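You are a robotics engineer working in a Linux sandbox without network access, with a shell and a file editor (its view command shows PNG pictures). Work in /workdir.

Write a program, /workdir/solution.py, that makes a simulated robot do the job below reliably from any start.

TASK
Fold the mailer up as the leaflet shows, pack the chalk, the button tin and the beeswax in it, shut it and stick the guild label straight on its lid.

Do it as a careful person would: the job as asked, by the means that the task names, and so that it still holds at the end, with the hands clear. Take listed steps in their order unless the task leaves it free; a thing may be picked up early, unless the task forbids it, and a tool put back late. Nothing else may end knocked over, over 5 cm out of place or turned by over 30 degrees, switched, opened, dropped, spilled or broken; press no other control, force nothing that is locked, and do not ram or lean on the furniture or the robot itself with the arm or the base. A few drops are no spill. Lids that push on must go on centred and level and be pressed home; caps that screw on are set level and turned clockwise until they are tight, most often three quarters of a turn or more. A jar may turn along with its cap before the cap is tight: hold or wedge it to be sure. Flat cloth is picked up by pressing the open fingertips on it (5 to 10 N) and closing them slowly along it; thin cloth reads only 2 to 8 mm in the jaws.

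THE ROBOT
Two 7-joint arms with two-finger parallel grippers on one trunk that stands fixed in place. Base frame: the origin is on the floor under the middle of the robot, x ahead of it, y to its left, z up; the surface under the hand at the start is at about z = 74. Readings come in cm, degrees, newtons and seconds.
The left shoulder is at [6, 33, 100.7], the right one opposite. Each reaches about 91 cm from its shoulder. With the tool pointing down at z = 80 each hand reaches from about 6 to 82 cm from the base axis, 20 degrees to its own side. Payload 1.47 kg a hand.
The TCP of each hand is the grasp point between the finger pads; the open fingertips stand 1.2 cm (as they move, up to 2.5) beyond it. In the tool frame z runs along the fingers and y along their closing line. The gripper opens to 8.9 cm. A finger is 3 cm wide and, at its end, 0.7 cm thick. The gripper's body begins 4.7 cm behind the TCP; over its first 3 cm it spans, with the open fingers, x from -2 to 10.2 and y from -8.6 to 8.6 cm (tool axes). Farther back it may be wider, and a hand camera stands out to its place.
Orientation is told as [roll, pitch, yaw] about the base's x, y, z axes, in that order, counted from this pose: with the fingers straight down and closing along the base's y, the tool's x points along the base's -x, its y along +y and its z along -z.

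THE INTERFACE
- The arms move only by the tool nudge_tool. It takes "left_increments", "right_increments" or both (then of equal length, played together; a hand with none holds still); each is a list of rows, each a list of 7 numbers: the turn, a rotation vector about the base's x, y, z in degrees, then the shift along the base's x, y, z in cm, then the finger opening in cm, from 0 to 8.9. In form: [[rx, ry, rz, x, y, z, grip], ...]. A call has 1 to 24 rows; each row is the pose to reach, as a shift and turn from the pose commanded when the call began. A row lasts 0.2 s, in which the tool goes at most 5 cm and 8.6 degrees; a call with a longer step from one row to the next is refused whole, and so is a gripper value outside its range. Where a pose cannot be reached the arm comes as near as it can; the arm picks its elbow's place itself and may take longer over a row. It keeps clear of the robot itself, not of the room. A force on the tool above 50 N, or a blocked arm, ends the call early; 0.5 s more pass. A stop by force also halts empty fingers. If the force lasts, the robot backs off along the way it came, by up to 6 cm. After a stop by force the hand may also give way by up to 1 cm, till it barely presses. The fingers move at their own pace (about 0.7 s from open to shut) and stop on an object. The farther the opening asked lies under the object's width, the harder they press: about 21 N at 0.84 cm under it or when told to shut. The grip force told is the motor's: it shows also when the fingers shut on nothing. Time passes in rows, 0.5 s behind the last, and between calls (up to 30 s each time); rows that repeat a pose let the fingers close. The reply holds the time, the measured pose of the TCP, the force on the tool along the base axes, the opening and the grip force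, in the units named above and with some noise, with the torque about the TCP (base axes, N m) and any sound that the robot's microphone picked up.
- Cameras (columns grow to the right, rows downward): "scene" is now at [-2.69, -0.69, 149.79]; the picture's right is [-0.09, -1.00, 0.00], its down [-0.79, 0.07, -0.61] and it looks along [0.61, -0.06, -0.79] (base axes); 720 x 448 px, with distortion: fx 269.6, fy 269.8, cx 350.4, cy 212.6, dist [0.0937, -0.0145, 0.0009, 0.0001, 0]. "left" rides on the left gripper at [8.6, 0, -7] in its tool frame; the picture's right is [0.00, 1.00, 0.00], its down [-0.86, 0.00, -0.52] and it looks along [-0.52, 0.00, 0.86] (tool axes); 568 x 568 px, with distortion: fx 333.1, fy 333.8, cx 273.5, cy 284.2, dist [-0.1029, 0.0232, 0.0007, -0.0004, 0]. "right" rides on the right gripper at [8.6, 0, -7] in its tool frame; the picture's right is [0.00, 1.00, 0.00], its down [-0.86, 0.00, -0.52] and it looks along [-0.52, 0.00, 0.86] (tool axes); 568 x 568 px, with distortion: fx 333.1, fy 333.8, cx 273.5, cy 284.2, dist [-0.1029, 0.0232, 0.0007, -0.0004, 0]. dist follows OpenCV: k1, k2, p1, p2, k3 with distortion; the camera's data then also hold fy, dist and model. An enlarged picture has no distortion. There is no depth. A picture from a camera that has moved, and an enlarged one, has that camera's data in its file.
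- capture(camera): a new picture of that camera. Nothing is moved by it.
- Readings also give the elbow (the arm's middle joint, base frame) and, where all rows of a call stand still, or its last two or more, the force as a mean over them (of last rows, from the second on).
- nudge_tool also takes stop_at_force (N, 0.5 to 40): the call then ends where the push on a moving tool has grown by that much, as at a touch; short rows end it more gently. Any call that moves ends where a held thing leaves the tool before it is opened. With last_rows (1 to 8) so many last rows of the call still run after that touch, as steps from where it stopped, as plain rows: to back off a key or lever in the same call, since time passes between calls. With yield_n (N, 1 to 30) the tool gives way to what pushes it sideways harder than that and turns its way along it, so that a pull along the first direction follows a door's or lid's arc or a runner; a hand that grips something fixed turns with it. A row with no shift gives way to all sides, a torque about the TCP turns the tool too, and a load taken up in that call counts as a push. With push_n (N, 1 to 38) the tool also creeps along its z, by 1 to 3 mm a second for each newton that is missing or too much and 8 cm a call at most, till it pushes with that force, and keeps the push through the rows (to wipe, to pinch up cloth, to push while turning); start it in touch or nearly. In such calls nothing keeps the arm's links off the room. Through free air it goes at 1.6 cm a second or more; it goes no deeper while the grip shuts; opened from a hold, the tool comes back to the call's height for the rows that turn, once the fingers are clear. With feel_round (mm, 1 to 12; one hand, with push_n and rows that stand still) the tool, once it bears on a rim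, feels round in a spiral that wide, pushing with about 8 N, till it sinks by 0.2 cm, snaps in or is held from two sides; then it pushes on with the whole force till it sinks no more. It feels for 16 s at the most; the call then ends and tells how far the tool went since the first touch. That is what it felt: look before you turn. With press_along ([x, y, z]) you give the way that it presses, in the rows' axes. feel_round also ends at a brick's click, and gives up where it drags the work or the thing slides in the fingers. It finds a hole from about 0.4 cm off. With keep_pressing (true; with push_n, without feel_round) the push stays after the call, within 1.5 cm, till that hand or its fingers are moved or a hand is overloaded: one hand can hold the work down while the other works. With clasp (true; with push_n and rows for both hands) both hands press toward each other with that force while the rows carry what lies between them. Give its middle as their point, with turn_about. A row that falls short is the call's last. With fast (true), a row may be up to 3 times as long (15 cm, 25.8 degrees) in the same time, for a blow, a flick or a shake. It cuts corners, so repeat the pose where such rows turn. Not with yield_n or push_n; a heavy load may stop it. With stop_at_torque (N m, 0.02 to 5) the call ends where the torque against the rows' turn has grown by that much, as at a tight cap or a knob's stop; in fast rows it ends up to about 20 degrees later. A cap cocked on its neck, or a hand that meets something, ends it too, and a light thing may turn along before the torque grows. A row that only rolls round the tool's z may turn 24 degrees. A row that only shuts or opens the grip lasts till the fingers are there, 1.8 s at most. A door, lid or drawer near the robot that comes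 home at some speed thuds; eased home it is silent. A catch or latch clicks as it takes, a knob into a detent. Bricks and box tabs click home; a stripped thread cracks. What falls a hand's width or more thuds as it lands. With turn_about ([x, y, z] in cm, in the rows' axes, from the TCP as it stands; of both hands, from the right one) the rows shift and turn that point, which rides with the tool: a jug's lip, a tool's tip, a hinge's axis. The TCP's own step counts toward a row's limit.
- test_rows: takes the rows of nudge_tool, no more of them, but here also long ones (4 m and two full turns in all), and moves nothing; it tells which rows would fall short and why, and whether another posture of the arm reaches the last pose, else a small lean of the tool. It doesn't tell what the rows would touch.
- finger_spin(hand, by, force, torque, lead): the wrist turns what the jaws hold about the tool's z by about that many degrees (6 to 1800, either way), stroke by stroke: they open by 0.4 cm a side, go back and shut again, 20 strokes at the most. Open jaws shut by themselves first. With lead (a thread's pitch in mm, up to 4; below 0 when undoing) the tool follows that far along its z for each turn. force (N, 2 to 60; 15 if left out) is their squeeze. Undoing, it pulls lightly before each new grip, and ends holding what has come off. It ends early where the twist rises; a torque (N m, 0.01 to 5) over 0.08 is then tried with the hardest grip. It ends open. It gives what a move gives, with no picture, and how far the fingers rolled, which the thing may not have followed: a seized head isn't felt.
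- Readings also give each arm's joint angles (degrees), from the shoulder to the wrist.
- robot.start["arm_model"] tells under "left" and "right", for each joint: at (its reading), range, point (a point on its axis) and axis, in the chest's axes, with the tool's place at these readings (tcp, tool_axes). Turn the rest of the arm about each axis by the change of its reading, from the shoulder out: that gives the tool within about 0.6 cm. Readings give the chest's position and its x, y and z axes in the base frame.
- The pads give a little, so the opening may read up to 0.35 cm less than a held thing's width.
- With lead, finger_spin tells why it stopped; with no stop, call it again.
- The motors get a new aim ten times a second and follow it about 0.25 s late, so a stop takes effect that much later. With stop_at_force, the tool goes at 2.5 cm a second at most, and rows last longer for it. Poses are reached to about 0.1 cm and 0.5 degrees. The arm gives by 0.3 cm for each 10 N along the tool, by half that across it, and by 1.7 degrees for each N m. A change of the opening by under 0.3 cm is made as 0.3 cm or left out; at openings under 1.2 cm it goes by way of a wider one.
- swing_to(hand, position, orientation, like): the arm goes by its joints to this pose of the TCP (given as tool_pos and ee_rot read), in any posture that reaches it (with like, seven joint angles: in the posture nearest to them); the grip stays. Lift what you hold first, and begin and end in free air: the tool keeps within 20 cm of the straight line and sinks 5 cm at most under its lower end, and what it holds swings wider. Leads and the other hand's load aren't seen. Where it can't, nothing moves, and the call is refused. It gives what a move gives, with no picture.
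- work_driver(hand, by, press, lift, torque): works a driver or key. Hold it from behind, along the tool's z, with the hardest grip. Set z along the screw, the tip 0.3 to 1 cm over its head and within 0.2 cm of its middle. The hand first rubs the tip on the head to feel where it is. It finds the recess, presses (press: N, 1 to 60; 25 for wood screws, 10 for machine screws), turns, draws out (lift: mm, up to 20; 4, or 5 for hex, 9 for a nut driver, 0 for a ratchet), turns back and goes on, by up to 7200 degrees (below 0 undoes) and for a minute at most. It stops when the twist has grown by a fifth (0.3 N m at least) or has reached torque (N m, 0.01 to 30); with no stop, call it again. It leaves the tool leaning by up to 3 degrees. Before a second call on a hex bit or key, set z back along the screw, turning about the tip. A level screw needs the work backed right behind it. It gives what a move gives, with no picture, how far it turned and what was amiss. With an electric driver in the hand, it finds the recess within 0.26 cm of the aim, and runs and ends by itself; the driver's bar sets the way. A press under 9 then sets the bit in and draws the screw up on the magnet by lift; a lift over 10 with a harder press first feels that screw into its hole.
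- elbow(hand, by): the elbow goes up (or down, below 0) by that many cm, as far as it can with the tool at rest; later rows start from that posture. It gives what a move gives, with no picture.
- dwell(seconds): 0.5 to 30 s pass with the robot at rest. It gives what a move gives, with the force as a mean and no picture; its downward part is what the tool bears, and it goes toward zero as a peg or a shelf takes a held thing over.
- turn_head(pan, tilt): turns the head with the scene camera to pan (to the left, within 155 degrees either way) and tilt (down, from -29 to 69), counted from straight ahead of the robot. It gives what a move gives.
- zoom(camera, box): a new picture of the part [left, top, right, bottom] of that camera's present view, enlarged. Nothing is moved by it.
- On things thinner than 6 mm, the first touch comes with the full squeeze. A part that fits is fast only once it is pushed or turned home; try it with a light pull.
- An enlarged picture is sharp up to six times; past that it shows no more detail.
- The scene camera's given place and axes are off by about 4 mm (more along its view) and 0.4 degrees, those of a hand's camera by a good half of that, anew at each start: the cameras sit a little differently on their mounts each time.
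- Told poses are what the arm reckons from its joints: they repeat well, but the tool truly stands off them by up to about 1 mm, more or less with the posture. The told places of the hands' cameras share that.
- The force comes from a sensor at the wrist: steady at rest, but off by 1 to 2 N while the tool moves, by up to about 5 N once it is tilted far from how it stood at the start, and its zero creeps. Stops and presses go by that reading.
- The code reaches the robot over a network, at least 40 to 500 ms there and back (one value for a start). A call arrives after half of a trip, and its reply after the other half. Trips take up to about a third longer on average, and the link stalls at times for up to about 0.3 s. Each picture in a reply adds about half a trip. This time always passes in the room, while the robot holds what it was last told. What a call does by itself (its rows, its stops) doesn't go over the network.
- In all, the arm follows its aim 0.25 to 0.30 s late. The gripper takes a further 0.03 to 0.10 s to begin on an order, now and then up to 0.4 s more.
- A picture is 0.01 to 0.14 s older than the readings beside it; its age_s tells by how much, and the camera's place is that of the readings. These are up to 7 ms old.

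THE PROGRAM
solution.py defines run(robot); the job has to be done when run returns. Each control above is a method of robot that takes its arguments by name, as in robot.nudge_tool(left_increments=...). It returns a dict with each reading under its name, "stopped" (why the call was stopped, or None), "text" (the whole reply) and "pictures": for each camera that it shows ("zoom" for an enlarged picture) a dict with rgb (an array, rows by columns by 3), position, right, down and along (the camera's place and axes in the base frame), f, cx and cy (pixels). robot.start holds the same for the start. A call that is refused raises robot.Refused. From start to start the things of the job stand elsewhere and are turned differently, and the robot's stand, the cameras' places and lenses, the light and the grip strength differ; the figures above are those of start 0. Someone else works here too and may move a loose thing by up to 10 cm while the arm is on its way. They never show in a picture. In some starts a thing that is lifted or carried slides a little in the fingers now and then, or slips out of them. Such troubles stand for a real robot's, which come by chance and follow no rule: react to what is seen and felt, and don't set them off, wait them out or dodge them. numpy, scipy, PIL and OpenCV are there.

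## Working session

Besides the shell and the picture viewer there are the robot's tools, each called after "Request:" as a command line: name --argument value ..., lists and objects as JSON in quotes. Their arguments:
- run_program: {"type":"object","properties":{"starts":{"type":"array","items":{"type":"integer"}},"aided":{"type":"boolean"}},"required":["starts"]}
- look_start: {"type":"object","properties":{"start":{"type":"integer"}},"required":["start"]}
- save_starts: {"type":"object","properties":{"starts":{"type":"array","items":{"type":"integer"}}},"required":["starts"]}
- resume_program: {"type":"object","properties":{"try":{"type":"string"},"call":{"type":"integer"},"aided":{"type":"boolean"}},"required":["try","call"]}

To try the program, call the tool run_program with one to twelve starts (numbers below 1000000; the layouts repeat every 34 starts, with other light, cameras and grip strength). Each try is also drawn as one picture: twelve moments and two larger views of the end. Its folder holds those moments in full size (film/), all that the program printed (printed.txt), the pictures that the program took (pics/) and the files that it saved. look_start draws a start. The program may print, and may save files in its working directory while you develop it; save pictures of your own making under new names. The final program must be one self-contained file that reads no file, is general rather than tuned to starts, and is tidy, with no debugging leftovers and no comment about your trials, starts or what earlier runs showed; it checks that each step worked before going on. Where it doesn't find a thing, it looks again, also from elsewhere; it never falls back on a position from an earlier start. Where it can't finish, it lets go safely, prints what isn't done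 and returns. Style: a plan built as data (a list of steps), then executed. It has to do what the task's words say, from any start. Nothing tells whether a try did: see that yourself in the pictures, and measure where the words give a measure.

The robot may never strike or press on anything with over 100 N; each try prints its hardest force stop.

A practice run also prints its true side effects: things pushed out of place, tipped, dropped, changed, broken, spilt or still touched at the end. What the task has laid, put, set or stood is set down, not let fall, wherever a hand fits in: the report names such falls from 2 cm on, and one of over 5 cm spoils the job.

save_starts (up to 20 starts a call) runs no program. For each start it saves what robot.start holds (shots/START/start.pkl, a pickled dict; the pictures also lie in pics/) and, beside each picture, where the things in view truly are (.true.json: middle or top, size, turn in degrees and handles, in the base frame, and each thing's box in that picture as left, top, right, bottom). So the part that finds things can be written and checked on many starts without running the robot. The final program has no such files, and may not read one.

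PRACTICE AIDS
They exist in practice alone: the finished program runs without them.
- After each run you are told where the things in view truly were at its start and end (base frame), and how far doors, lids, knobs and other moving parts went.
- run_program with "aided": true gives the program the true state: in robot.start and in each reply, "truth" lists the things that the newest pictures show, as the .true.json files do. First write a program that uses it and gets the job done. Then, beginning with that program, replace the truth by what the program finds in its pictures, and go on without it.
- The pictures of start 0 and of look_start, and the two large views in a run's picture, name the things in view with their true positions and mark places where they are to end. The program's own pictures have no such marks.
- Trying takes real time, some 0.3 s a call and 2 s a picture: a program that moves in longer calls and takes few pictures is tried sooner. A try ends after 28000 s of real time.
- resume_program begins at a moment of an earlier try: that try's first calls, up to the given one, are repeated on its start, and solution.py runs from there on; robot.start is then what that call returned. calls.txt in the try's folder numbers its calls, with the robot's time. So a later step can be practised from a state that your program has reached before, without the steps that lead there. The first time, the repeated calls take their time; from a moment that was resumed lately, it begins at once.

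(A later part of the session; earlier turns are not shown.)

```bash
cd /workdir; cat src/a_base.py src/b_arm.py
```

```text
"""Fold a card mailer, pack three things in it, shut it and stick a label on its lid.

Lengths are in cm, angles in degrees, forces in N. Places on the mailer are given in its own
frame: u to its right, v toward its lid and z up from the table.
"""
import itertools
from collections import namedtuple

import cv2
import numpy as np
from scipy import ndimage
from scipy.spatial.transform import Rotation

TABLE = 74.0
CARD = 0.28
OPEN = 8.9


class Failed(Exception):
    """A step did not have its effect."""


# ---------------------------------------------------------------- geometry

def vec(*values):
    return np.array(values, float)


def norm(v):
    return float(np.linalg.norm(v))


def unit(v):
    return np.asarray(v, float) / norm(v)


def cs(angle):
    return np.cos(np.radians(angle)), np.sin(np.radians(angle))


def wrap(angle, period=360):
    return (angle + period / 2) % period - period / 2


def heading(v):
    return float(np.degrees(np.arctan2(v[1], v[0])))


def about(axis, angle):
    return Rotation.from_rotvec(unit(axis) * angle, degrees=True).as_matrix()


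def rx(angle):
    return about((1, 0, 0), angle)


def ry(angle):
    return about((0, 1, 0), angle)


def rz(angle):
    return about((0, 0, 1), angle)


def rotvec(rotation):
    return Rotation.from_matrix(rotation).as_rotvec(degrees=True)


DOWN = np.diag([-1.0, 1.0, -1.0])


def down(yaw):
    """The tool's axes with the fingers straight down."""
    return rz(yaw) @ DOWN


class Place:
    """A level frame on the table: its middle and the heading of its u axis."""

    def __init__(self, middle, yaw):
        self.origin = vec(middle[0], middle[1], TABLE)
        self.yaw = float(yaw)
        self.axes = rz(yaw)

    def __call__(self, u, v, z=0.0):
        return self.origin + self.axes @ vec(u, v, z)

    def world(self, points):
        return np.asarray(points, float) @ self.axes.T + self.origin

    def local(self, points):
        return (np.asarray(points, float) - self.origin) @ self.axes


Pose = namedtuple('Pose', 'position rotation opening')


def finger_reach(opening):
    """How far the fingertips stand beyond the TCP; the fingers swing on 5.5 cm links."""
    return np.sqrt(5.5 ** 2 - (opening / 2 - 0.9) ** 2) - 2.976


def tips_at(point, rotation, opening):
    """The pose that puts the middle between the fingertips at a point."""
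    return Pose(np.asarray(point, float) - rotation[:, 2] * finger_reach(opening), rotation, opening)


def between(a, b, share):
    turn = Rotation.from_rotvec(rotvec(b.rotation @ a.rotation.T) * share, degrees=True)
    return Pose(a.position + (b.position - a.position) * share, turn.as_matrix() @ a.rotation,
                a.opening + (b.opening - a.opening) * share)


# ---------------------------------------------------------------- the arms

class Linkage:
    """The joints of one arm, to choose postures and to tell what it reaches."""

    def __init__(self, model, chest):
        self.rest = vec(*model['at'])
        self.low, self.high = np.array(model['range'], float).T
        self.points = np.array(model['point']) + chest
        self.axes = np.array([unit(axis) for axis in model['axis']])
        self.tcp = vec(*model['tcp']) + chest
        self.tool = Rotation.from_matrix(np.array(model['tool_axes']).T).as_matrix()
        self.shoulder = self.points[0]

    def forward(self, joints):
        """The TCP, the tool's axes, and each joint's point and axis."""
        turns = Rotation.from_rotvec(self.axes * (joints - self.rest)[:, None], degrees=True)
        rotation, shift, points, axes = np.eye(3), np.zeros(3), [], []
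        for point, axis, turn in zip(self.points, self.axes, turns.as_matrix()):
            points.append(rotation @ point + shift)
            axes.append(rotation @ axis)
            shift = shift + rotation @ (point - turn @ point)
            rotation = rotation @ turn
        return rotation @ self.tcp + shift, rotation @ self.tool, np.array(points), np.array(axes)

    def solve(self, pose, seed, free=(0, 1, 2, 3, 4, 5, 6)):
        """Joint angles for a pose, found from a seed; None if it is out of reach."""
        joints, free = vec(*seed), list(free)
        for _ in range(70):
            tcp, tool, points, axes = self.forward(joints)
            error = np.r_[(pose.position - tcp) / 30, np.radians(rotvec(pose.rotation @ tool.T))]
            if norm(error) < 2e-3:
                return joints
            jacobian = np.vstack([np.cross(axes, tcp - points).T / 30, axes.T])[:, free]
            damping = (1e-3 + 0.05 * error @ error) * np.eye(6)
            step = np.degrees(jacobian.T @ np.linalg.solve(jacobian @ jacobian.T + damping, error))
            joints[free] += step * min(1, 20 / np.abs(step).max())
            joints[:6] = np.clip(joints[:6], self.low[:6], self.high[:6])
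            joints[6] = wrap(joints[6])
        return None

    def margins(self, joints):
        return np.minimum(joints - self.low, self.high - joints)

    def upright(self, pose):
        """The posture for a pose with the elbow straight above the arm's line."""
        return self.solve(pose, (25, 0, 0, 110, 0, 70, -90), free=(0, 1, 3, 4, 5, 6))

    def postures(self, pose):
        """(cost, joints) for a pose: best far from the joints' ends and with a high elbow."""
        shoulders = ((0, 0, 0), (30, 10, 20), (-20, 10, 40), (30, 10, -30), (50, 20, 10),
                     (10, 30, -70), (-10, 30, 70))
        wrists = ((0, 60), (0, -50), (100, 60), (-100, 60))
        found = []
        for shoulder, wrist in itertools.product(shoulders, wrists):
            joints = self.solve(pose, (*shoulder, 125, *wrist, 0))
            if joints is not None:
                cost = (np.maximum(0, 35 - self.margins(joints)).sum()
                        + 1.5 * max(0, 40 - abs(joints[5])) - 1.5 * self.forward(joints)[2][3, 2]
                        + 0.15 * abs(joints[4]) + 0.1 * abs(joints[2]))
                found.append((cost, joints))
        return sorted(found, key=lambda entry: entry[0])

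    def halfway(self, start, goal):
        """A posture between two others, with the tool no lower than in either."""
        floor = min(self.forward(joints)[0][2] for joints in (start, goal)) - 0.5
        joints = (start + goal) / 2
        for _ in range(30):
            tcp, _, points, axes = self.forward(joints)
            if tcp[2] >= floor:
                break
            joints = joints + 2 * unit(np.cross(axes, tcp - points)[:, 2] * (0, 1, 0, 1, 0, 0, 0))
        return joints

    def swings_true(self, start, goal):
        """Whether one swing between two postures keeps the tool near the straight line."""
        path = np.array([self.forward(start + (goal - start) * t)[0] for t in np.linspace(0, 1, 13)])
        line = path[-1] - path[0]
        along = np.clip((path - path[0]) @ line / max(line @ line, 1e-6), 0, 1)
        aside = np.linalg.norm(path - path[0] - along[:, None] * line, axis=1).max()
        return aside < 17 and path[:, 2].min() > min(path[0, 2], path[-1, 2]) - 4


class Hand:
    """One arm with its gripper.

    A stance is a pose by the mailer, the same for either hand: (a, v, z, lean_a, lean_v, spin,
    opening). The fingertips are at a, v, z, with a counted outward on the hand's own side; the
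    gripper's body leans outward and toward the lid; at spin 0 its camera is on the robot's side,
    at 90 on the inner side. Values left out at the end stay as they are.
    """

    def __init__(self, rig, name):
        self.rig, self.name = rig, name
        self.side = -1 if name == 'left' else 1
        self.linkage = Linkage(rig.reply['arm_model'][name], vec(*rig.reply['chest position']))
        self.aim = self.measured()._replace(opening=min(self.width, OPEN))
        self.load = None

    def reading(self, key):
        return np.array(self.rig.reply[f'{self.name}_{key}'], float)

    @property
    def width(self):
        return float(self.reading('width'))

    @property
    def pinching(self):
        return self.aim.opening == 0 and self.width > 0.15

    @property
    def force(self):
        return self.reading('ft_force')

    @property
    def joints(self):
        return self.reading('joint angles')

    def measured(self):
        turn = Rotation.from_euler('xyz', self.reading('ee_rot'), degrees=True).as_matrix()
        return Pose(self.reading('tool_pos'), turn @ DOWN, self.width)

    def tips(self):
        pose = self.measured()
        return pose.position + pose.rotation[:, 2] * finger_reach(self.aim.opening)

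    def lag(self):
        """How far, and by what angle, the hand stands off its aim."""
        pose = self.measured()
        return norm(pose.position - self.aim.position), norm(rotvec(pose.rotation @ self.aim.rotation.T))

    def resync(self):
        self.aim = self.measured()._replace(opening=self.aim.opening)

    def pose_of(self, stance):
        a, v, z, lean_a, lean_v, spin, opening = stance
        box = self.rig.box
        rotation = box.axes @ rx(-lean_v) @ ry(self.side * lean_a) @ down(90 - self.side * spin)
        return tips_at(box(self.side * a, v, z), rotation, opening)

    def stance(self):
        box, (position, rotation, opening) = self.rig.box, self.aim
        u, v, z = box.local(position + rotation[:, 2] * finger_reach(opening))
        x, y, w = Rotation.from_matrix(box.axes.T @ rotation @ DOWN).as_euler('XYZ', degrees=True)
        return vec(self.side * u, v, z, self.side * y, -x, (self.side * (90 - w) + 60) % 360 - 60, opening)

    def go(self, *stances, **options):
        return self.rig.go({self: stances}, **options)

    def move(self, *poses, **options):
        return self.rig.move({self: poses}, **options)

    def shift(self, offset, **options):
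        return self.move(self.aim._replace(position=self.aim.position + offset), **options)

    def grip(self, opening):
        self.aim = self.aim._replace(opening=opening)
        return self.move(self.aim)

    def press(self, force):
        """Bear down, and keep doing so until this hand is moved."""
        self.move(*[self.aim] * 6, push_n=force, keep_pressing=True, press_along=[0, 0, -1])

    def swing(self, pose, joints):
        orientation = Rotation.from_matrix(pose.rotation @ DOWN).as_euler('xyz', degrees=True)
        reply = self.rig.call('swing_to', hand=self.name, position=pose.position.tolist(),
                              orientation=orientation.tolist(), like=joints.tolist())
        self.aim = pose._replace(opening=self.aim.opening)
        if reply['stopped']:
            self.resync()
            self.check_load(reply['stopped'])
            raise Failed(reply['stopped'])

    def check_load(self, stopped):
        if self.load and 'held thing' in stopped:
            self.lose_load()

    def lose_load(self):
        load, self.load = self.load, None
        raise Failed(f'the {load} has left the fingers')

    def travel(self, pose):
        """Go through free air to a pose, with the elbow up."""
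        joints = self.linkage.upright(pose)
        if joints is None:
            raise Failed(f'the {self.name} arm does not reach its place')
        self.fly(pose, joints)
        if pose.opening != self.aim.opening:
            self.grip(pose.opening)

    def picture(self):
        return Picture(self.rig.call('capture', camera=self.name)['pictures'][self.name])

    def straighten(self):
        """Bring the elbow back up if it has drifted; the tool must be in free air."""
        joints = self.linkage.upright(self.aim)
        if joints is not None and np.abs(joints - self.joints)[:3].max() > 30:
            self.fly(self.aim, joints)

    def fly(self, pose, joints, splits=5):
        """Go through free air to a pose in a given posture; a swing that would stray is halved."""
        if not splits or self.linkage.swings_true(self.joints, joints):
            try:
                return self.swing(pose, joints)
            except self.rig.robot.Refused:
                if not splits:
                    return self.move(pose._replace(opening=self.aim.opening))
        halfway = self.linkage.halfway(self.joints, joints)
        self.fly(Pose(*self.linkage.forward(halfway)[:2], self.aim.opening), halfway, splits - 1)
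        return self.fly(pose, joints, splits - 1)


class Rig:
    """The robot: it plays moves of one or both hands and takes pictures."""

    def __init__(self, robot):
        self.robot, self.reply = robot, robot.start
        self.left, self.right = Hand(self, 'left'), Hand(self, 'right')
        self.box = None
        self.clicks = 0
        self.head = None
        self.head_error = np.zeros(3)

    def call(self, control, **arguments):
        reply = getattr(self.robot, control)(**arguments)
        if 'left_tool_pos' in reply:
            self.reply = reply
        self.clicks += sum('heard' in line and 'click' in line for line in reply['text'].splitlines())
        return reply

    def dwell(self, seconds):
        self.call('dwell', seconds=seconds)

    def go(self, ways, step=4.0, turn=8.0, **options):
        """Take each hand through its stances; the hands' n-th stances are reached together."""
        now = {hand: hand.stance() for hand in ways}
        poses = {hand: [] for hand in ways}
        for index in range(max(map(len, ways.values()))):
            given = {hand: way[min(index, len(way) - 1)] for hand, way in ways.items()}
            goal = {hand: np.r_[stance, now[hand][len(stance):]] for hand, stance in given.items()}
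            rows = max(self.rows(norm((goal[hand] - now[hand])[:3]) / step,
                                 norm((goal[hand] - now[hand])[3:6]) / turn) for hand in ways)
            for hand in ways:
                poses[hand] += map(hand.pose_of, np.linspace(now[hand], goal[hand], rows + 1)[1:])
            now = goal
        return self.move(poses, step=4.9, turn=8.5, **options)

    def move(self, ways, step=4.0, turn=8.0, **options):
        """Take each hand through its poses in straight lines, easing in. True if a touch ended it."""
        now = {hand: hand.aim for hand in ways}
        poses = {hand: [] for hand in ways}
        for index in range(max(map(len, ways.values()))):
            goal = {hand: way[min(index, len(way) - 1)] for hand, way in ways.items()}
            rows = max(self.rows(norm(goal[hand].position - now[hand].position) / step,
                                 norm(rotvec(goal[hand].rotation @ now[hand].rotation.T)) / turn)
                       for hand in ways)
            for hand in ways:
                poses[hand] += [between(now[hand], goal[hand], (row + 1) / rows) for row in range(rows)]
            now = goal
        before = {hand: [hand.aim, *way][-2] for hand, way in poses.items()}
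        last_step = max(norm(now[hand].position - before[hand].position) for hand in ways)
        if last_step > 1.6:
            for hand, way in poses.items():
                way.insert(-1, between(before[hand], now[hand], 1 - 0.8 / last_step))
        total = min(map(len, poses.values()))
        for first in range(0, total, 24):
            stopped = self.play({hand: poses[hand][first:first + 24] for hand in ways}, options)
            if not stopped:
                continue
            if 'changed by as much' in stopped:
                return True
            if 'held thing' not in stopped:
                raise Failed(stopped)
            for hand in ways:
                hand.check_load(stopped)
            done = min(first + int(stopped.split('row ')[1].split()[0]), total - 1)
            return self.move({hand: poses[hand][done:] for hand in ways}, step, turn, **options)
        return False

    @staticmethod
    def rows(*needs):
        return max(1, int(np.ceil(max(needs) - 1e-3)))

    def play(self, poses, options):
        """One call of nudge_tool; gives the reason if it was stopped."""
        increments = {
            f'{hand.name}_increments': [
                [*rotvec(pose.rotation @ hand.aim.rotation.T).tolist(),
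                 *(pose.position - hand.aim.position).tolist(), float(np.clip(pose.opening, 0, OPEN))]
                for pose in way] for hand, way in poses.items()}
        reply = self.call('nudge_tool', **increments, **options)
        short = False
        for hand, way in poses.items():
            hand.aim = way[-1]
            shift, angle = hand.lag()
            short |= 'out of reach' in reply['text'] and (shift > 1 or angle > 6)
            adrift = norm(hand.force) < 3 and (shift > 0.18 or angle > 0.8)
            if reply['stopped'] or short or adrift or 'push_n' in options:
                hand.resync()
        return reply['stopped'] or ('a pose is out of reach' if short else None)

    def close_up(self, points, margin):
        """An enlarged picture from the head that holds some points, with a margin round them."""
        if self.head is None:
            self.call('turn_head', pan=0, tilt=52)
            self.head = Picture(self.call('capture', camera='scene')['pictures']['scene'])
        pixels = self.head.project([point + (x, y, 0) for point in np.reshape(points, (-1, 3))
                                    for x, y in oblong(2 * margin, 2 * margin)])
        size = np.array(self.head.rgb.shape[1::-1]) - 1
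        box = np.r_[np.clip(pixels.min(0), 0, size - 20), np.clip(pixels.max(0), 20, size)]
        data = self.call('zoom', camera='scene', box=box.round().astype(int).tolist())['pictures']['zoom']
        return Picture(data, self.head_error)
```

```bash
cd /workdir; cat src/c_pic.py
```

```text
# ---------------------------------------------------------------- the things

Panel = namedtuple('Panel', 'parent hinge axis outline')


def mailer_panels():
    """The panels of the flat mailer, each with the crease it turns on."""
    def across(*half):
        return [*half, *[(-u, v) for u, v in reversed(half)]]

    panels = {
        'base': Panel(None, (0, 0), (1, 0), across((9.32, -5.15), (9.32, 5.15))),
        'front': Panel(None, (0, -5.15), (-1, 0), across((9.1, -5.15), (9.1, -11.25))),
        'back': Panel(None, (0, 5.15), (1, 0), across((9.1, 5.15), (9.1, 11.25))),
        'lid': Panel('back', (0, 11.25), (1, 0), across((8.4, 11.25), (8.4, 21.21))),
        'tuck': Panel('lid', (0, 21.21), (1, 0), across((7.8, 21.21), (7.8, 25.2), (7.3, 26.2), (6.2, 26.7))),
    }
    ear = [(9, 5.5), (13.5, 5.5), (13.9, 5.9), (13.9, 9.55), (11.4, 11), (9, 11.1)]
    for name, side in (('left', -1), ('right', 1)):
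        for part, parent, crease, outline in (
                ('front ear', 'front', 9, [(u, -v) for u, v in ear]),
                ('back ear', 'back', 9, ear),
                ('outer', None, 9.32, [(9.32, -5.3), (15.44, -5.3), (15.44, 5.3), (9.32, 5.3)]),
                ('top', f'{name} outer', 15.44, [(15.44, -5.1), (16.11, -5.1), (16.11, 5.1), (15.44, 5.1)]),
                ('inner', f'{name} top', 16.11, [(16.11, -5), (22.06, -4.65), (22.06, 4.65), (16.11, 5)]),
                ('wing', 'lid', 8.2, [(8.2, 11.5), (10.5, 12), (12.3, 13.4), (13.5, 15.8), (13.5, 18.9),
                                      (8.2, 20.5)])):
            panels[f'{name} {part}'] = Panel(parent, (side * crease, 0), (0, -side),
                                             [(side * u, v) for u, v in outline])
    return panels


PANELS = mailer_panels()


def flat(outline, z=0.0):
    return np.array([(u, v, z) for u, v in outline])


def prism(outline, low, high):
    return np.vstack([flat(outline, low), flat(outline, high)])


def folded(angles):
    """The corners of each panel of the mailer, with its creases folded by some angles."""
    turns = {name: about((*PANELS[name].axis, 0), angle) for name, angle in angles.items()}
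    solids = []
    for name, panel in PANELS.items():
        corners = prism(panel.outline, 0, CARD)
        while name:
            if name in turns:
                hinge = vec(*PANELS[name].hinge, CARD / 2)
                corners = (corners - hinge) @ turns[name].T + hinge
            name = PANELS[name].parent
        solids.append(corners)
    return solids


def card_points(angles):
    """Points all over the panels of the mailer, with its creases folded by some angles."""
    return np.vstack([np.linspace(a, b, 7) for corners in folded(angles)
                      for a, b in itertools.combinations(corners[:len(corners) // 2], 2)])


def ring(radius, corners):
    return [tuple(radius * vec(*cs(360 * (k + 0.5) / corners))) for k in range(corners)]


def oblong(length, width):
    return [(u * length / 2, v * width / 2) for u, v in ((-1, -1), (1, -1), (1, 1), (-1, 1))]


Shape = namedtuple('Shape', 'outline low high yaws')

SHAPES = {
    'chalk': Shape(oblong(5.8, 3.8), 0, 1.7, range(0, 180, 15)),
    'button tin': Shape(ring(2.3, 24), 0, 1.7, [0]),
    'beeswax': Shape(ring(2.42, 6), 0, 1.7, range(0, 60, 15)),
    'label': Shape(oblong(8.5, 6), 7.57, 7.6, range(-160, -19, 5)),
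}
ITEMS = ('button tin', 'beeswax', 'chalk')

# A finger's pad and its backing: half width, from and to where across, and how far behind the tip.
FINGER_PARTS = ((1.6, 0, 0.65, 0), (0.8, 0.65, 1.27, 0.85))


# ---------------------------------------------------------------- seeing

# Colours as (least hue, most hue, least saturation), with hues counted from that of the table.
COLOURS = {'wood': (-6, 3.5, 0.4), 'card': (-60, -10, 0.12), 'beeswax': (3.5, 20, 0.5),
           'chalk': (30, 130, 0.25), 'button tin': (140, 220, 0.15)}

# The plan view of the table, in cells of half a centimetre.
CELL = 0.5
PLAN_X, PLAN_Y = np.arange(15, 100, CELL), np.arange(-65, 65, CELL)


class Picture:
    """A picture with the place of its camera."""

    def __init__(self, data, camera_error=0):
        self.rgb = np.ascontiguousarray(data['rgb'])
        self.eye = np.array(data['position'], float) - camera_error
        self.axes = np.array([data['right'], data['down'], data['along']], float)
        self.focus = vec(data['f'], data.get('fy', data['f']))
        self.centre = vec(data['cx'], data['cy'])
        self.distortion = data.get('dist', np.zeros(5))
        smooth = cv2.GaussianBlur(self.rgb.astype(np.float32) / 255, (0, 0), 0.8)
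        hue, self.saturation, value = cv2.split(cv2.cvtColor(smooth, cv2.COLOR_RGB2HSV))
        table = (np.abs(hue - 33) < 12) & (self.saturation > 0.4) & (value > 0.4 * np.median(value))
        self.hue = hue - (np.median(hue[table]) if table.any() else 33)
        self.light = value / (np.median(value[table]) if table.any() else 0.6)

    def project(self, points):
        rays = (np.asarray(points, float) - self.eye) @ self.axes.T
        x, y = np.clip(np.moveaxis(rays[..., :2] / np.maximum(rays[..., 2:], 0.5), -1, 0), -2, 2)
        k1, k2, p1, p2, k3 = self.distortion
        r2 = x * x + y * y
        radial = 1 + r2 * (k1 + r2 * (k2 + r2 * k3))
        bent = (x * radial + 2 * p1 * x * y + p2 * (r2 + 2 * x * x),
                y * radial + p1 * (r2 + 2 * y * y) + 2 * p2 * x * y)
        return np.stack(bent, -1) * self.focus + self.centre

    def scale(self, point):
        """Pixels to the centimetre at a point."""
        return self.focus[0] / ((point - self.eye) @ self.axes[2])

    def mask(self, colour):
        """The pixels of a colour; 'label' stands for white paper."""
        if colour == 'label':
            return (self.saturation < 0.3) & (self.light > 0.7) & ~self.mask('card')
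        least, most, strength = COLOURS[colour]
        return ((self.hue - least) % 360 < most - least) & (self.saturation > strength) & (self.light > 0.12)

    def sample(self, image, points):
        pixels = self.project(points).astype(np.float32)
        return cv2.remap(image.astype(np.float32), pixels[..., 0], pixels[..., 1], cv2.INTER_LINEAR)

    def plan(self, image, height=0.0):
        """An image of this picture's size, seen from above as if it lay at some height."""
        return self.sample(image, np.stack(np.meshgrid(PLAN_X, PLAN_Y, TABLE + height, indexing='ij'), -1)[:, :, 0])

    def silhouette(self, solids):
        image = np.zeros(self.rgb.shape[:2], np.uint8)
        for corners in solids:
            hull = cv2.convexHull((self.project(corners) * 16).round().astype(np.int32))
            cv2.fillConvexPoly(image, hull, 1, shift=4)
        return image

    def cover(self, score, solids):
        """The sum of a score over what some solids cover."""
        outline = self.silhouette(solids)
        return cv2.mean(score, outline)[0] * cv2.countNonZero(outline)

    def fit(self, score, solids_for, start, steps):
        """The values, near some start, whose solids cover most of a score in this picture."""
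        best, score = vec(*start), score.astype(np.float32)
        most = self.cover(score, solids_for(best))
        for shrink in (1, 2, 4, 8, 16):
            gained = True
            while gained:
                gained = False
                for change in np.vstack([np.diag(steps), -np.diag(steps)]) / shrink:
                    while change.any() and (trial := self.cover(score, solids_for(best + change))) > most + 0.1:
                        best, most, gained = best + change, trial, True
        return best


def cells(points):
    """The plan's row and column of some points."""
    return (np.asarray(points)[..., :2] - (PLAN_X[0], PLAN_Y[0])) / CELL


def search(plan, outlines, yaws, within=1):
    """The place where a plan best shows a figure with nothing round it, and how well (up to 1)."""
    half = int((max(np.linalg.norm(outline, axis=1).max() for outline in outlines) + 2) / CELL)
    best = (-np.inf, None)
    for yaw in yaws:
        figure = np.zeros((2 * half + 1,) * 2, np.uint8)
        for outline in outlines:
            corners = np.array(outline) @ rz(yaw)[:2, :2].T / CELL + half
            cv2.fillPoly(figure, [(corners[:, ::-1] * 16).round().astype(np.int32)], 1, shift=4)
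        rim = cv2.dilate(figure, np.ones((7, 7), np.uint8)) - figure
        match = cv2.filter2D(plan, -1, figure / figure.sum() - rim / rim.sum(), borderType=cv2.BORDER_CONSTANT)
        row, column = np.unravel_index(np.argmax(match * within), match.shape)
        if match[row, column] > best[0]:
            best = (float(match[row, column]), Place((PLAN_X[row], PLAN_Y[column]), yaw))
    return best


def find_thing(picture, name, within=1):
    """Where a picture shows one of the items or the label; None if it does not."""
    shape, own = SHAPES[name], picture.mask(name)
    plan = ndimage.grey_closing(picture.plan(own, shape.high), 4)
    quality, place = search(plan, [shape.outline], shape.yaws, within)
    if quality < 0.25:
        return None
    size = int(picture.scale(place(0, 0, shape.high)) * 0.6) | 1
    own = cv2.morphologyEx(own.astype(np.uint8), cv2.MORPH_CLOSE, np.ones((size, size), np.uint8)) > 0
    other = ~own if name == 'label' else (picture.mask('wood') | picture.mask('card')) & ~own
    solid = prism(shape.outline, shape.low, shape.high)
    x, y, yaw = picture.fit(own * 1.0 - other + 0.3 * ~(own | other),
                            lambda q: [Place(q[:2], q[2]).world(solid)],
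                            (*place.origin[:2], place.yaw), (0.4, 0.4, 6 if len(shape.yaws) > 1 else 0))
    return Place((x, y), yaw)


def find_flat_mailer(picture):
    quality, place = search(picture.plan(picture.mask('card'), CARD),
                            [panel.outline for panel in PANELS.values()], range(-180, 180, 4))
    return fit_mailer(picture, place, {})[0] if quality > 0.5 else None


def joined(mask, region):
    """The parts of a mask that reach into a region."""
    parts, _ = ndimage.label(mask)
    return mask & np.isin(parts, np.unique(parts[region]))


def fit_mailer(picture, place, angles, free=(), stride=1):
    """The mailer's place and the angles of some creases, and by how many cm2 it then misfits."""
    card, wood = picture.mask('card'), picture.mask('wood')

    def solids(values):
        frame = Place(values[:2], values[2])
        return [frame.world(corners) for corners in folded({**angles, **dict(zip(free, values[3:]))})]

    best = picture.fit(card * 1.0 - wood, solids, (*place.origin[:2], place.yaw, *[angles[name] for name in free]),
                       (0.4 * stride, 0.4 * stride, 1.5 * stride, *[6] * len(free)))
    scale = picture.scale(place.origin)
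    slack = np.ones((int(scale * 1.2) | 1,) * 2, np.uint8)
    outline = picture.silhouette(solids(best))
    stray = joined(card, outline > 0) & (cv2.dilate(outline, slack) == 0)
    missing = joined(wood, outline == 0) & (cv2.erode(outline, slack) > 0)
    misfit = (stray.sum() + missing.sum()) / scale ** 2
    return Place(best[:2], best[2]), dict(zip(free, best[3:])), misfit


def find_table_edge(picture):
    """The x of the table's front edge ahead of the robot: its top and its 3 cm deep front face."""
    xs, ys = np.arange(25, 55, 0.1), np.arange(-35, 35, 0.5)
    grid = np.stack(np.meshgrid(xs, ys, indexing='ij'), -1)
    steps = []
    for height in (TABLE, TABLE - 3):
        light = picture.sample(np.log(picture.light + 0.05), np.dstack([grid, np.full(grid.shape[:2], height)]))
        steps.append(np.minimum(np.abs(ndimage.gaussian_filter1d(light, 1.5, axis=0, order=1)), 0.03).mean(1))
    return float(xs[np.argmax(steps[0] + steps[1])])


def finger_error(picture, hand):
    """By what level shift a picture misplaces a hand's fingertips."""
    position, rotation, opening = hand.measured()
    tips = position + rotation[:, 2] * finger_reach(opening)
    parts = [tips + prism([(x, side * (opening / 2 + 0.07 + y)) for x in (-half, half) for y in (inner, outer)],
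                          -start, -2.5) @ rotation.T for side in (-1, 1) for half, inner, outer, start in FINGER_PARTS]

    def fingers(error):
        return [part + (*error, 0) for part in parts]

    # Summed over a figure, these tell how much lighter it gets across the figure's outline.
    coarse, fine = [100 * ndimage.gaussian_laplace(np.log(picture.light + 0.3), picture.scale(tips) * blur)
                    for blur in (0.2, 0.06)]
    guesses = itertools.product(np.arange(-1.5, 1.6, 0.25), repeat=2)
    error = max(guesses, key=lambda guess: picture.cover(coarse, fingers(guess)))
    for edges in (coarse, fine):
        error = picture.fit(edges, fingers, error, (0.2, 0.2))
    return vec(*error, 0)
```

```bash
cd /workdir; cat src/d_table.py
```

```text
# ---------------------------------------------------------------- the table

# What the hands sweep while they fold, in the mailer's frame: on its right at the height of the
# label feeder, and all round at the height of the items.
FOLDING_ROOM = [(0, -8), (40, -8), (40, 2), (29.5, 2), (29.5, 14), (15, 15), (14, 28), (0, 28)]
FOLDING_FLOOR = [(-27, -14), (-29, 0), (-25, 12), (-15, 28), (15, 28), (25, 12), (29, 0), (27, -14)]

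# A closed finger stands here in the corner between a side flap and an ear.
CORNER = vec(13.9 + 1.6 + 0.1, 5.3 + 0.65 + 0.1, 0)

# Pairs of such corners, by their sides along v: the two diagonals, and those behind the flaps.
DIAGONALS = ((-1, 1), (1, -1))
BEHIND = (1, 1)

# Balls that hold the camera, the knuckles, the palm and the wrist: x, y, z in the tool's frame, and radius.
HAND_BULK = np.array([(9.5, 0, -8.5, 3.2), (0, -5, -4, 1.8), (0, 5, -4, 1.8), (0.5, 0, -7.5, 4),
                      (-3, 0, -11.5, 3.5), (0, 0, -20, 5)])


def covered(outlines):
    """The cells of the plan that lie in some outlines."""
    image = np.zeros((len(PLAN_X), len(PLAN_Y)), np.uint8)
    for outline in outlines:
        cv2.fillPoly(image, [cells(outline)[:, ::-1].round().astype(np.int32)], 1)
    return image > 0


def distances(taken):
    return ndimage.distance_transform_edt(~taken) * CELL


def look_up(plan, points):
    return ndimage.map_coordinates(plan, np.moveaxis(cells(points), -1, 0), order=1, mode='nearest')


class Job:
    """The robot, and what it knows of the things on the table."""

    def __init__(self, robot):
        self.rig = Rig(robot)
        self.left, self.right = self.rig.left, self.rig.right
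        self.edge = None
        self.room = None
        self.bench = None
        self.creases = {}
        self.loose = {}
        self.label_side = None

    @property
    def box(self):
        return self.rig.box

    def hands_aside(self):
        """Both hands go up and out of the head's view."""
        for hand in (self.left, self.right):
            aside = Pose(vec(34, -44 * hand.side, 105), down(-60 * hand.side), hand.aim.opening)
            if norm(hand.aim.position - aside.position) > 1:
                hand.shift((0, 0, max(0, TABLE + 14 - hand.tips()[2])))
                hand.travel(aside)

    def overview(self):
        return self.rig.close_up([vec(x, y, TABLE) for x in (32, 90) for y in (-60, 64)], 2)

    def views(self):
        """Pictures of the table: from the head, then enlarged, then from the hands."""
        yield self.overview()
        for y in (35, 0, -35):
            yield self.rig.close_up(vec(60, y, TABLE), 26)
        for hand, (x, y) in itertools.product((self.left, self.right), ((48, 34), (56, 12))):
            self.hands_aside()
            hand.travel(Pose(vec(x, -hand.side * y, 108), down(-15 * hand.side), OPEN))
            picture = hand.picture()
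            self.hands_aside()
            yield picture

    def find(self, name, first=None):
        """Where the flat mailer, the label or an item is now."""
        on_table = np.outer((PLAN_X > self.edge) & (PLAN_X < self.edge + 48), np.abs(PLAN_Y) < 57)
        for picture in itertools.chain([first] if first else [], self.views()):
            place = find_flat_mailer(picture) if name == 'mailer' else find_thing(picture, name, on_table)
            if place:
                return place
        raise Failed(f'the {name} is not to be found')

    def survey(self):
        """Find the loose things, and how far each spot is from all that must not be pushed."""
        self.hands_aside()
        picture = self.overview()
        self.edge = find_table_edge(picture)
        self.rig.box = self.find('mailer', picture)
        self.loose = {name: self.find(name, picture) for name in ITEMS}
        known = [self.box.world(corners) for corners in folded({})]
        known += [place.world(prism(ring(3.6, 12), 0, 2)) for place in self.loose.values()]
        bare = picture.mask('wood') | picture.mask('beeswax') | (picture.silhouette(known) > 0)
        taken = (picture.plan(bare) < 0.5) & (PLAN_X > self.edge + 2)[:, None]
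        self.room = distances(ndimage.binary_opening(taken, np.ones((5, 5))))

    def fit(self, place, changes, stride=1):
        """The mailer's place and creases, supposing some changes of these, and how badly that fits."""
        creases = {**self.creases, **dict(changes)}
        picture = self.rig.close_up(place.world(np.vstack(folded(creases))), 3 + stride)
        free = [name for name in ('lid', 'back') if name in creases][:1]
        place, angles, misfit = fit_mailer(picture, place, creases, free, stride)
        return place, {**creases, **angles}, misfit

    def look(self, changes=(), limit=8):
        """Find the mailer anew, farther off if need be; it must show some changes of its creases."""
        place, creases, misfit = self.fit(self.box, changes)
        if misfit > limit:
            place, creases, misfit = self.fit(self.fit(self.box, changes, 10)[0], changes)
        if misfit > limit:
            raise Failed('the mailer has not taken the shape it should have')
        self.rig.box, self.creases = place, creases


def calibrate(job):
    """Learn how the head's camera sits by looking at the robot's own fingertips."""
    hands = (job.left, job.right)
    job.hands_aside()
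    for hand in hands:
        hand.travel(tips_at((52, -13 * hand.side, TABLE + 14), down(180), 7))
    job.rig.move({hand: [tips_at((52, -13 * hand.side, TABLE + 4), down(180), 7)] for hand in hands})
    picture = job.rig.close_up([hand.tips() for hand in hands], 8)
    errors = [finger_error(picture, hand) for hand in hands]
    if norm(errors[0] - errors[1]) > 0.8:
        raise Failed('the head does not see the fingertips clearly')
    job.rig.head_error = job.rig.head_error + np.mean(errors, 0)


# ---------------------------------------------------------------- moving the items

# Across which of its widths an item can be taken: the heading of the jaws' line, and that width.
WIDTHS = {'button tin': [(yaw, 4.6) for yaw in range(0, 360, 15)],
          'beeswax': [(yaw, 4.2) for yaw in range(30, 360, 60)],
          'chalk': [(90, 3.8), (270, 3.8), (0, 5.8), (180, 5.8)]}


class Grasp(namedtuple('Grasp', 'yaw width lean offset spin')):
    """A hold on an item: the jaws close along u of a place, and the tool points toward its v."""

    @property
    def wide(self):
        return min(self.width + 2.4, OPEN)

    @property
    def tight(self):
        return self.width - 0.8

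    def pose(self, place, opening, height=0.0, tilt=0.0):
        """The tool with the item at a place, raised by a height and tilted along the jaws' line."""
        item = place.axes @ ry(tilt)
        grip = vec(0, self.offset, 1.6 * cs(self.lean)[1] + 0.25)
        return tips_at(place(0, 0, height) + item @ grip, item @ rx(self.lean) @ down(90 + self.spin), opening)


def moving_grasps(name):
    """All holds; those with the camera on the far side may lean most, and reach farthest."""
    return [Grasp(yaw, width, lean, lean / 45, spin) for yaw, width in WIDTHS[name]
            for spin, leans in ((180, (8, 18, 28, 36, 45, 54)), (0, (18, 28))) for lean in leans]


def packing_grasps(name):
    """Holds with the camera on the near side, which fit in front of the open lid."""
    if name == 'chalk':
        return [Grasp(yaw, width, 8, -1.2, 0) for yaw, width in WIDTHS[name][:2]]
    return [Grasp(yaw, width, 20, 0.4, 0) for yaw, width in WIDTHS[name]]


def clearance(job, name, grasp, place, card):
    """How far a hand that comes down on an item stays from other things, and from some points of card."""
    position, rotation, _ = grasp.pose(place, grasp.wide)
    fingers = place.world([(side * (grasp.wide / 2 + 0.7), grasp.offset + v, 1) for side in (-1, 1) for v in (-1.2, 1.2)])
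    balls = np.vstack([fingers, position + HAND_BULK[:, :3] @ rotation.T])
    radii = np.r_[[0.7] * len(fingers), HAND_BULK[:, 3]]
    gaps = [(look_up(job.room, balls) - np.minimum(radii, 1.5)).min()]
    gaps += [norm(finger - other.origin) - 3.3 for finger in fingers for other in job.loose.values()
             if other is not job.loose[name]]
    for height in (0, 3, 6, 9, 12) if job.creases else ():
        gaps.append((np.linalg.norm(card[:, None] - balls - (0, 0, height), axis=-1) - radii).min())
    return min(gaps)


def choose_grasp(job, name, grasps):
    """The best of some holds that the left arm reaches clear of other things, or None."""
    item, linkage = job.loose[name], job.left.linkage
    card = job.box.world(card_points(job.creases))
    rated = []
    for grasp in grasps:
        place = Place(item.origin, item.yaw + grasp.yaw)
        outward = wrap(place.yaw + 90 - heading(item.origin - linkage.shoulder))
        gap = clearance(job, name, grasp, place, card)
        if gap > 0 and (abs(outward) < 100 if grasp.spin else not -40 < outward < 0):
            turn = abs(outward) if grasp.spin else 60 + abs(outward % 360 - 45)
            rated.append((turn / 30 + grasp.lean / 20 + grasp.width + 4 * max(0, 1.5 - gap), grasp))
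    found = []
    for cost, grasp in sorted(rated):
        if found and cost > min(found)[0]:
            break
        place = Place(item.origin, item.yaw + grasp.yaw)
        postures = [linkage.upright(grasp.pose(place, grasp.wide, height)) for height in (0, 12)]
        if all(joints is not None and linkage.margins(joints).min() > 12 for joints in postures):
            found.append((cost + max(0, 75 - postures[1][3]) / 5, grasp))
    return min(found)[1] if found else None


def pick_up(job, name, grasps):
    """Look at an item from just above it, then take it. Gives the hold and its place."""
    hand = job.left
    for _ in range(4):
        grasp = choose_grasp(job, name, grasps)
        if grasp is None:
            return None
        guess = job.loose[name]
        place = Place(guess.origin, guess.yaw + grasp.yaw)
        hand.travel(grasp.pose(place, grasp.wide, 12))
        hand.move(grasp.pose(place, grasp.wide, 6))
        seen = find_thing(hand.picture(), name, distances(covered([guess.world(flat(ring(1, 6)))])) < 12)
        if seen is None:
            job.hands_aside()
            job.loose[name] = job.find(name)
            continue
        symmetry = {'button tin': 1e-6, 'beeswax': 60, 'chalk': 180}[name]
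        seen = job.loose[name] = Place(seen.origin, guess.yaw + wrap(seen.yaw - guess.yaw, symmetry))
        if norm(seen.origin - guess.origin) < 1.5 and abs(seen.yaw - guess.yaw) < 20:
            place = Place(seen.origin, seen.yaw + grasp.yaw)
            hand.move(grasp.pose(place, grasp.wide, 2.8))
            if not hand.move(grasp.pose(place, grasp.wide), step=0.5, stop_at_force=10):
                hand.grip(grasp.tight)
                if abs(hand.width - grasp.width) < 0.6 and hand.reading('grasp_force') > 5:
                    hand.load = name
                    return grasp, place
                hand.grip(grasp.wide)
        hand.move(grasp.pose(place, grasp.wide, 12))
    raise Failed(f'the {name} could not be taken')


def lifted(job, place):
    """The first stops of a carry: up from a place, and out from beside the standing mailer."""
    u, v, _ = job.box.local(place.origin)
    clear = Place(job.box(min(u, -24), v), place.yaw) if job.creases and abs(v) < 18 else place
    return (place, 2.6, 0), (clear, 2.6, 0)


def carry(hand, grasp, *stops):
    """Carry an item through (place, height, tilt) stops, turning it the way the wrist can."""
    def unwound(place):
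        least = heading(place.origin - hand.linkage.shoulder) - 110 - grasp.spin
        return (place.yaw - least) % 360 + least

    poses = [grasp.pose(stops[0][0], grasp.tight, *stops[0][1:])]
    for ends in zip(stops, stops[1:]):
        first, last = [vec(*place.origin[:2], unwound(place), height, tilt) for place, height, tilt in ends]
        count = int(np.ceil(norm((last - first) / (8, 8, 30, 8, 30))))
        poses += [grasp.pose(Place(q[:2], q[2]), grasp.tight, *q[3:]) for q in np.linspace(first, last, count + 1)[1:]]
    hand.move(*poses)


def set_down(hand, grasp, place, height=0.0, tilt=0.0, gap=2.0):
    """Lower an item until it is down or rests on something, and let it go."""
    if hand.width < grasp.width - 0.6:
        hand.lose_load()
    hand.move(grasp.pose(place, grasp.tight, height, tilt), step=0.5, stop_at_force=6)
    hand.load = None
    hand.grip(grasp.width + gap)
    hand.shift((0, 0, 2.5), step=1)


def put_aside(job, name, needed):
    """Move an item to the nearest free spot, well within reach, outside a needed part of the plan."""
    hand, x, y = job.left, PLAN_X[:, None], PLAN_Y[None, :]
    taken = pick_up(job, name, moving_grasps(name))
    if taken is None:
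        raise Failed(f'the {name} is out of reach')
    grasp, place = taken

    def away_from(point):
        return np.hypot(x - point[0], y - point[1])

    reach = away_from(hand.linkage.shoulder)
    wants = [5.5 - distances(needed), 10 - job.room, job.edge + 5 - x, y - 49,
             job.bench.origin[1] + 28 + (y - 33) / 6 - y, reach - 63 - grasp.lean / 5,
             np.interp(grasp.lean, (8, 36, 54), (10, 66, 73)) - reach,
             *[9 - away_from(job.loose[other].origin) for other in job.loose.keys() - {name}]]
    cost = away_from(place.origin) + 30 * sum(np.maximum(0, want) for want in wants)
    row, column = np.unravel_index(np.argmin(cost), cost.shape)
    middle = vec(PLAN_X[row], PLAN_Y[column])
    spot = Place(middle, heading(middle - hand.linkage.shoulder[:2]) - (135 if grasp.width > 5 and grasp.spin else 45))
    carry(hand, grasp, *lifted(job, place), (spot, 2.6, 0))
    set_down(hand, grasp, spot)
    hand.move(grasp.pose(spot, hand.aim.opening, 12))
    job.loose[name] = Place(middle, spot.yaw - grasp.yaw)


def clear_away(job, needed, awkward):
    """Put aside the items that lie in a part of the plan, and those awkward to pack; True if any did."""
    near = {name: look_up(distances(needed), [place.origin])[0] for name, place in job.loose.items()}
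    badly_placed = [name for name in sorted(near, key=lambda name: -job.loose[name].origin[0])
                    if near[name] < 4 or awkward and choose_grasp(job, name, packing_grasps(name)) is None]
    for name in badly_placed:
        put_aside(job, name, needed)
    return bool(badly_placed)


# ---------------------------------------------------------------- bringing the flat mailer

def choose_bench(job):
    """Where to fold: lid away from the robot, front wall over the table's edge, clear of the feeder."""
    x = np.clip(46, job.edge + 6, job.edge + 8.25)
    benches = [Place((x, y), -90) for y in range(2, 13)]
    sweeps = [covered([bench.world(flat(FOLDING_ROOM))]) for bench in benches]
    return benches[int(np.argmax([min(job.room[sweep].min(), 2.5) for sweep in sweeps]))]


def corner_fingers(place, corners):
    """The left and the right finger's points in two corners of the flat mailer."""
    points = place.world(CORNER * np.c_[(-1, 1), corners, (0, 0)])
    return points[np.argsort(-points[:, 1])]


def plan_slide(job):
    """The cheapest way to just behind the bench, as strokes: corners to hold, and places on the way."""
    end = job.bench(0, 3)
    xs, ys = end[0] + np.arange(-10, 30, 2), end[1] + np.arange(-30, 21, 2)
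    yaws = job.bench.yaw + np.arange(0, 360, 6)
    grid = np.stack(np.meshgrid(xs, ys, TABLE, indexing='ij'), -1)
    rim = np.vstack([np.linspace(a, b, 3) for panel in PANELS.values()
                     for a, b in zip(panel.outline, np.roll(panel.outline, 1, 0))])
    rim = np.c_[rim, np.zeros(len(rim))]

    def over(value):
        return np.maximum(0, value) ** 2

    cost = np.empty((2, len(yaws), len(xs), len(ys)))
    for index, yaw in enumerate(yaws):
        turned = Place((0, 0), yaw)
        lying = (1 + 0.02 * np.linalg.norm(grid[:, :, 0] - end, axis=-1)
                 + 10 * over(2.5 - look_up(job.room, grid + rim @ turned.axes.T).min(-1))
                 + over(job.edge + 7 - grid[:, :, 0, 0] - turned(0, 7.7)[0]))
        for hold, corners in enumerate(DIAGONALS):
            offsets = corner_fingers(turned, corners) - turned.origin
            fingers = grid + offsets
            reach = np.linalg.norm((fingers - [job.left.linkage.shoulder, job.right.linkage.shoulder])[..., :2], axis=-1)
            slant = abs(heading(offsets[0]) - 90)
            cost[hold, index] = lying + 0.05 * over(slant - 58) + 1e4 * (slant > 77) + (
                0.3 * over(reach - 69) + 1e3 * over(reach - 80) + 10 * over(job.edge + 2.5 - fingers[..., 0])
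                + 8 * over(9.5 - look_up(job.room, fingers))).sum(-1)

    goal = (0, np.abs(xs - end[0]).argmin(), np.abs(ys - end[1]).argmin())
    to_go = np.full(cost.shape, np.inf)
    to_go[(slice(None), *goal)] = 0
    for _ in range(90):
        onward = ndimage.minimum_filter(to_go, (1, 3, 3, 3), mode=('nearest', 'wrap', 'nearest', 'nearest'))
        to_go = np.minimum(to_go, cost + np.minimum(onward, to_go[::-1] + 20))

    cell = (np.abs(wrap(yaws - job.box.yaw)).argmin(), np.abs(xs - job.box.origin[0]).argmin(),
            np.abs(ys - job.box.origin[1]).argmin())
    hold = int(to_go[(slice(None), *cell)].argmin())
    strokes = [(DIAGONALS[hold], [job.box])]
    while cell != goal:
        around = [((cell[0] + a) % len(yaws), cell[1] + b, cell[2] + c)
                  for a, b, c in itertools.product((0, -1, 1), repeat=3)
                  if 0 <= cell[1] + b < len(xs) and 0 <= cell[2] + c < len(ys)]
        best = min(around[1:], key=lambda other: to_go[hold][other])
        if to_go[1 - hold][cell] + 20 < to_go[hold][best]:
            hold = 1 - hold
            strokes.append((DIAGONALS[hold], [strokes[-1][1][-1]]))
        else:
            cell = best
            strokes[-1][1].append(Place((xs[cell[1]], ys[cell[2]]), yaws[cell[0]]))
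    if len(strokes[-1][1]) == 1:
        strokes[-1][1].append(Place(end, job.bench.yaw))
    return strokes


def slide_mailer(job, corners, places):
    """Stand a closed finger in each of two corners and take the mailer through some places.

    False if the mailer was no longer at the first of them.
    """
    hands = (job.left, job.right)
    middle_yaw = places[len(places) // 2].yaw

    def poses(place, outward=0.0, height=0.0):
        found = {}
        for hand, point in zip(hands, corner_fingers(place, corners)):
            point = point + place.axes @ (np.sign(place.local(point)) * (outward, outward, 0))
            away = (point - hand.linkage.shoulder) * (1, 1, 0)
            half_turns = np.round((-140 * hand.side - middle_yaw) / 180)
            rotation = (about(np.cross(away, (0, 0, 1)), np.clip((norm(away) + height / 2 - 68.5) * 2.2, 0, 30))
                        @ down(place.yaw + 180 * half_turns))
            lowest = np.abs(rotation[2, :2]) @ (1.6, 0.65)
            bearing = np.interp(point[0] - job.edge, (0, 1.5, 3), (-0.25, 0, 0.2))
            found[hand] = tips_at(point + (0, 0, lowest + height - bearing), rotation, 0)
        return found

    def go(*stops, **options):
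        job.rig.move({hand: [stop[hand] for stop in stops] for hand in hands}, **options)

    for hand, pose in poses(places[0], 1.5, 13).items():
        hand.travel(pose)
    go(poses(places[0], 1.5, 3))
    job.look(limit=20)
    if norm(job.box.origin - places[0].origin) > 1 or abs(wrap(job.box.yaw - places[0].yaw)) > 4:
        return False
    go(poses(job.box, 1.5, 1.5))
    go(poses(job.box, 1.5), poses(job.box), step=0.5)
    go(*map(poses, places[1:]), step=2, turn=4)
    go(poses(places[-1], 0.8), poses(places[-1], 0.8, 13))
    job.rig.box = places[-1]
    return True


def bring_mailer(job):
    """Slide the flat mailer to the bench, after clearing the items out of its way.

    The last push leaves it at a known distance, by which the head's camera is set right once more.
    """
    for turn in range(12):
        job.survey()
        job.bench = choose_bench(job)
        u, v, _ = job.bench.local(job.box.origin)
        if abs(u) < 2.2 and 1.5 < v < 6 and abs(wrap(job.box.yaw - job.bench.yaw)) < 8:
            job.bench = Place(job.bench(u, 0), job.bench.yaw)
            strokes = [(BEHIND, [job.box, job.bench])]
        else:
            strokes = plan_slide(job)
        needed = [job.bench.world(flat(FOLDING_FLOOR))]
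        for corners, places in strokes:
            needed += [place.world(flat(panel.outline)) for place in places for panel in PANELS.values()]
            needed += [point + flat(ring(4.5, 8)) for place in places for point in corner_fingers(place, corners)]
        if clear_away(job, covered(needed), awkward=turn < 2):
            continue
        if slide_mailer(job, *strokes[0]) and strokes[0][0] == BEHIND:
            job.look()
            error = job.bench.local(job.box.origin)[1] - 0.22
            if abs(error) < 0.7 and abs(wrap(job.box.yaw - job.bench.yaw)) < 1.5:
                job.rig.head_error = job.rig.head_error + error * job.bench.axes[:, 1]
                return job.look()
    raise Failed('the mailer could not be brought to the front of the table')
```

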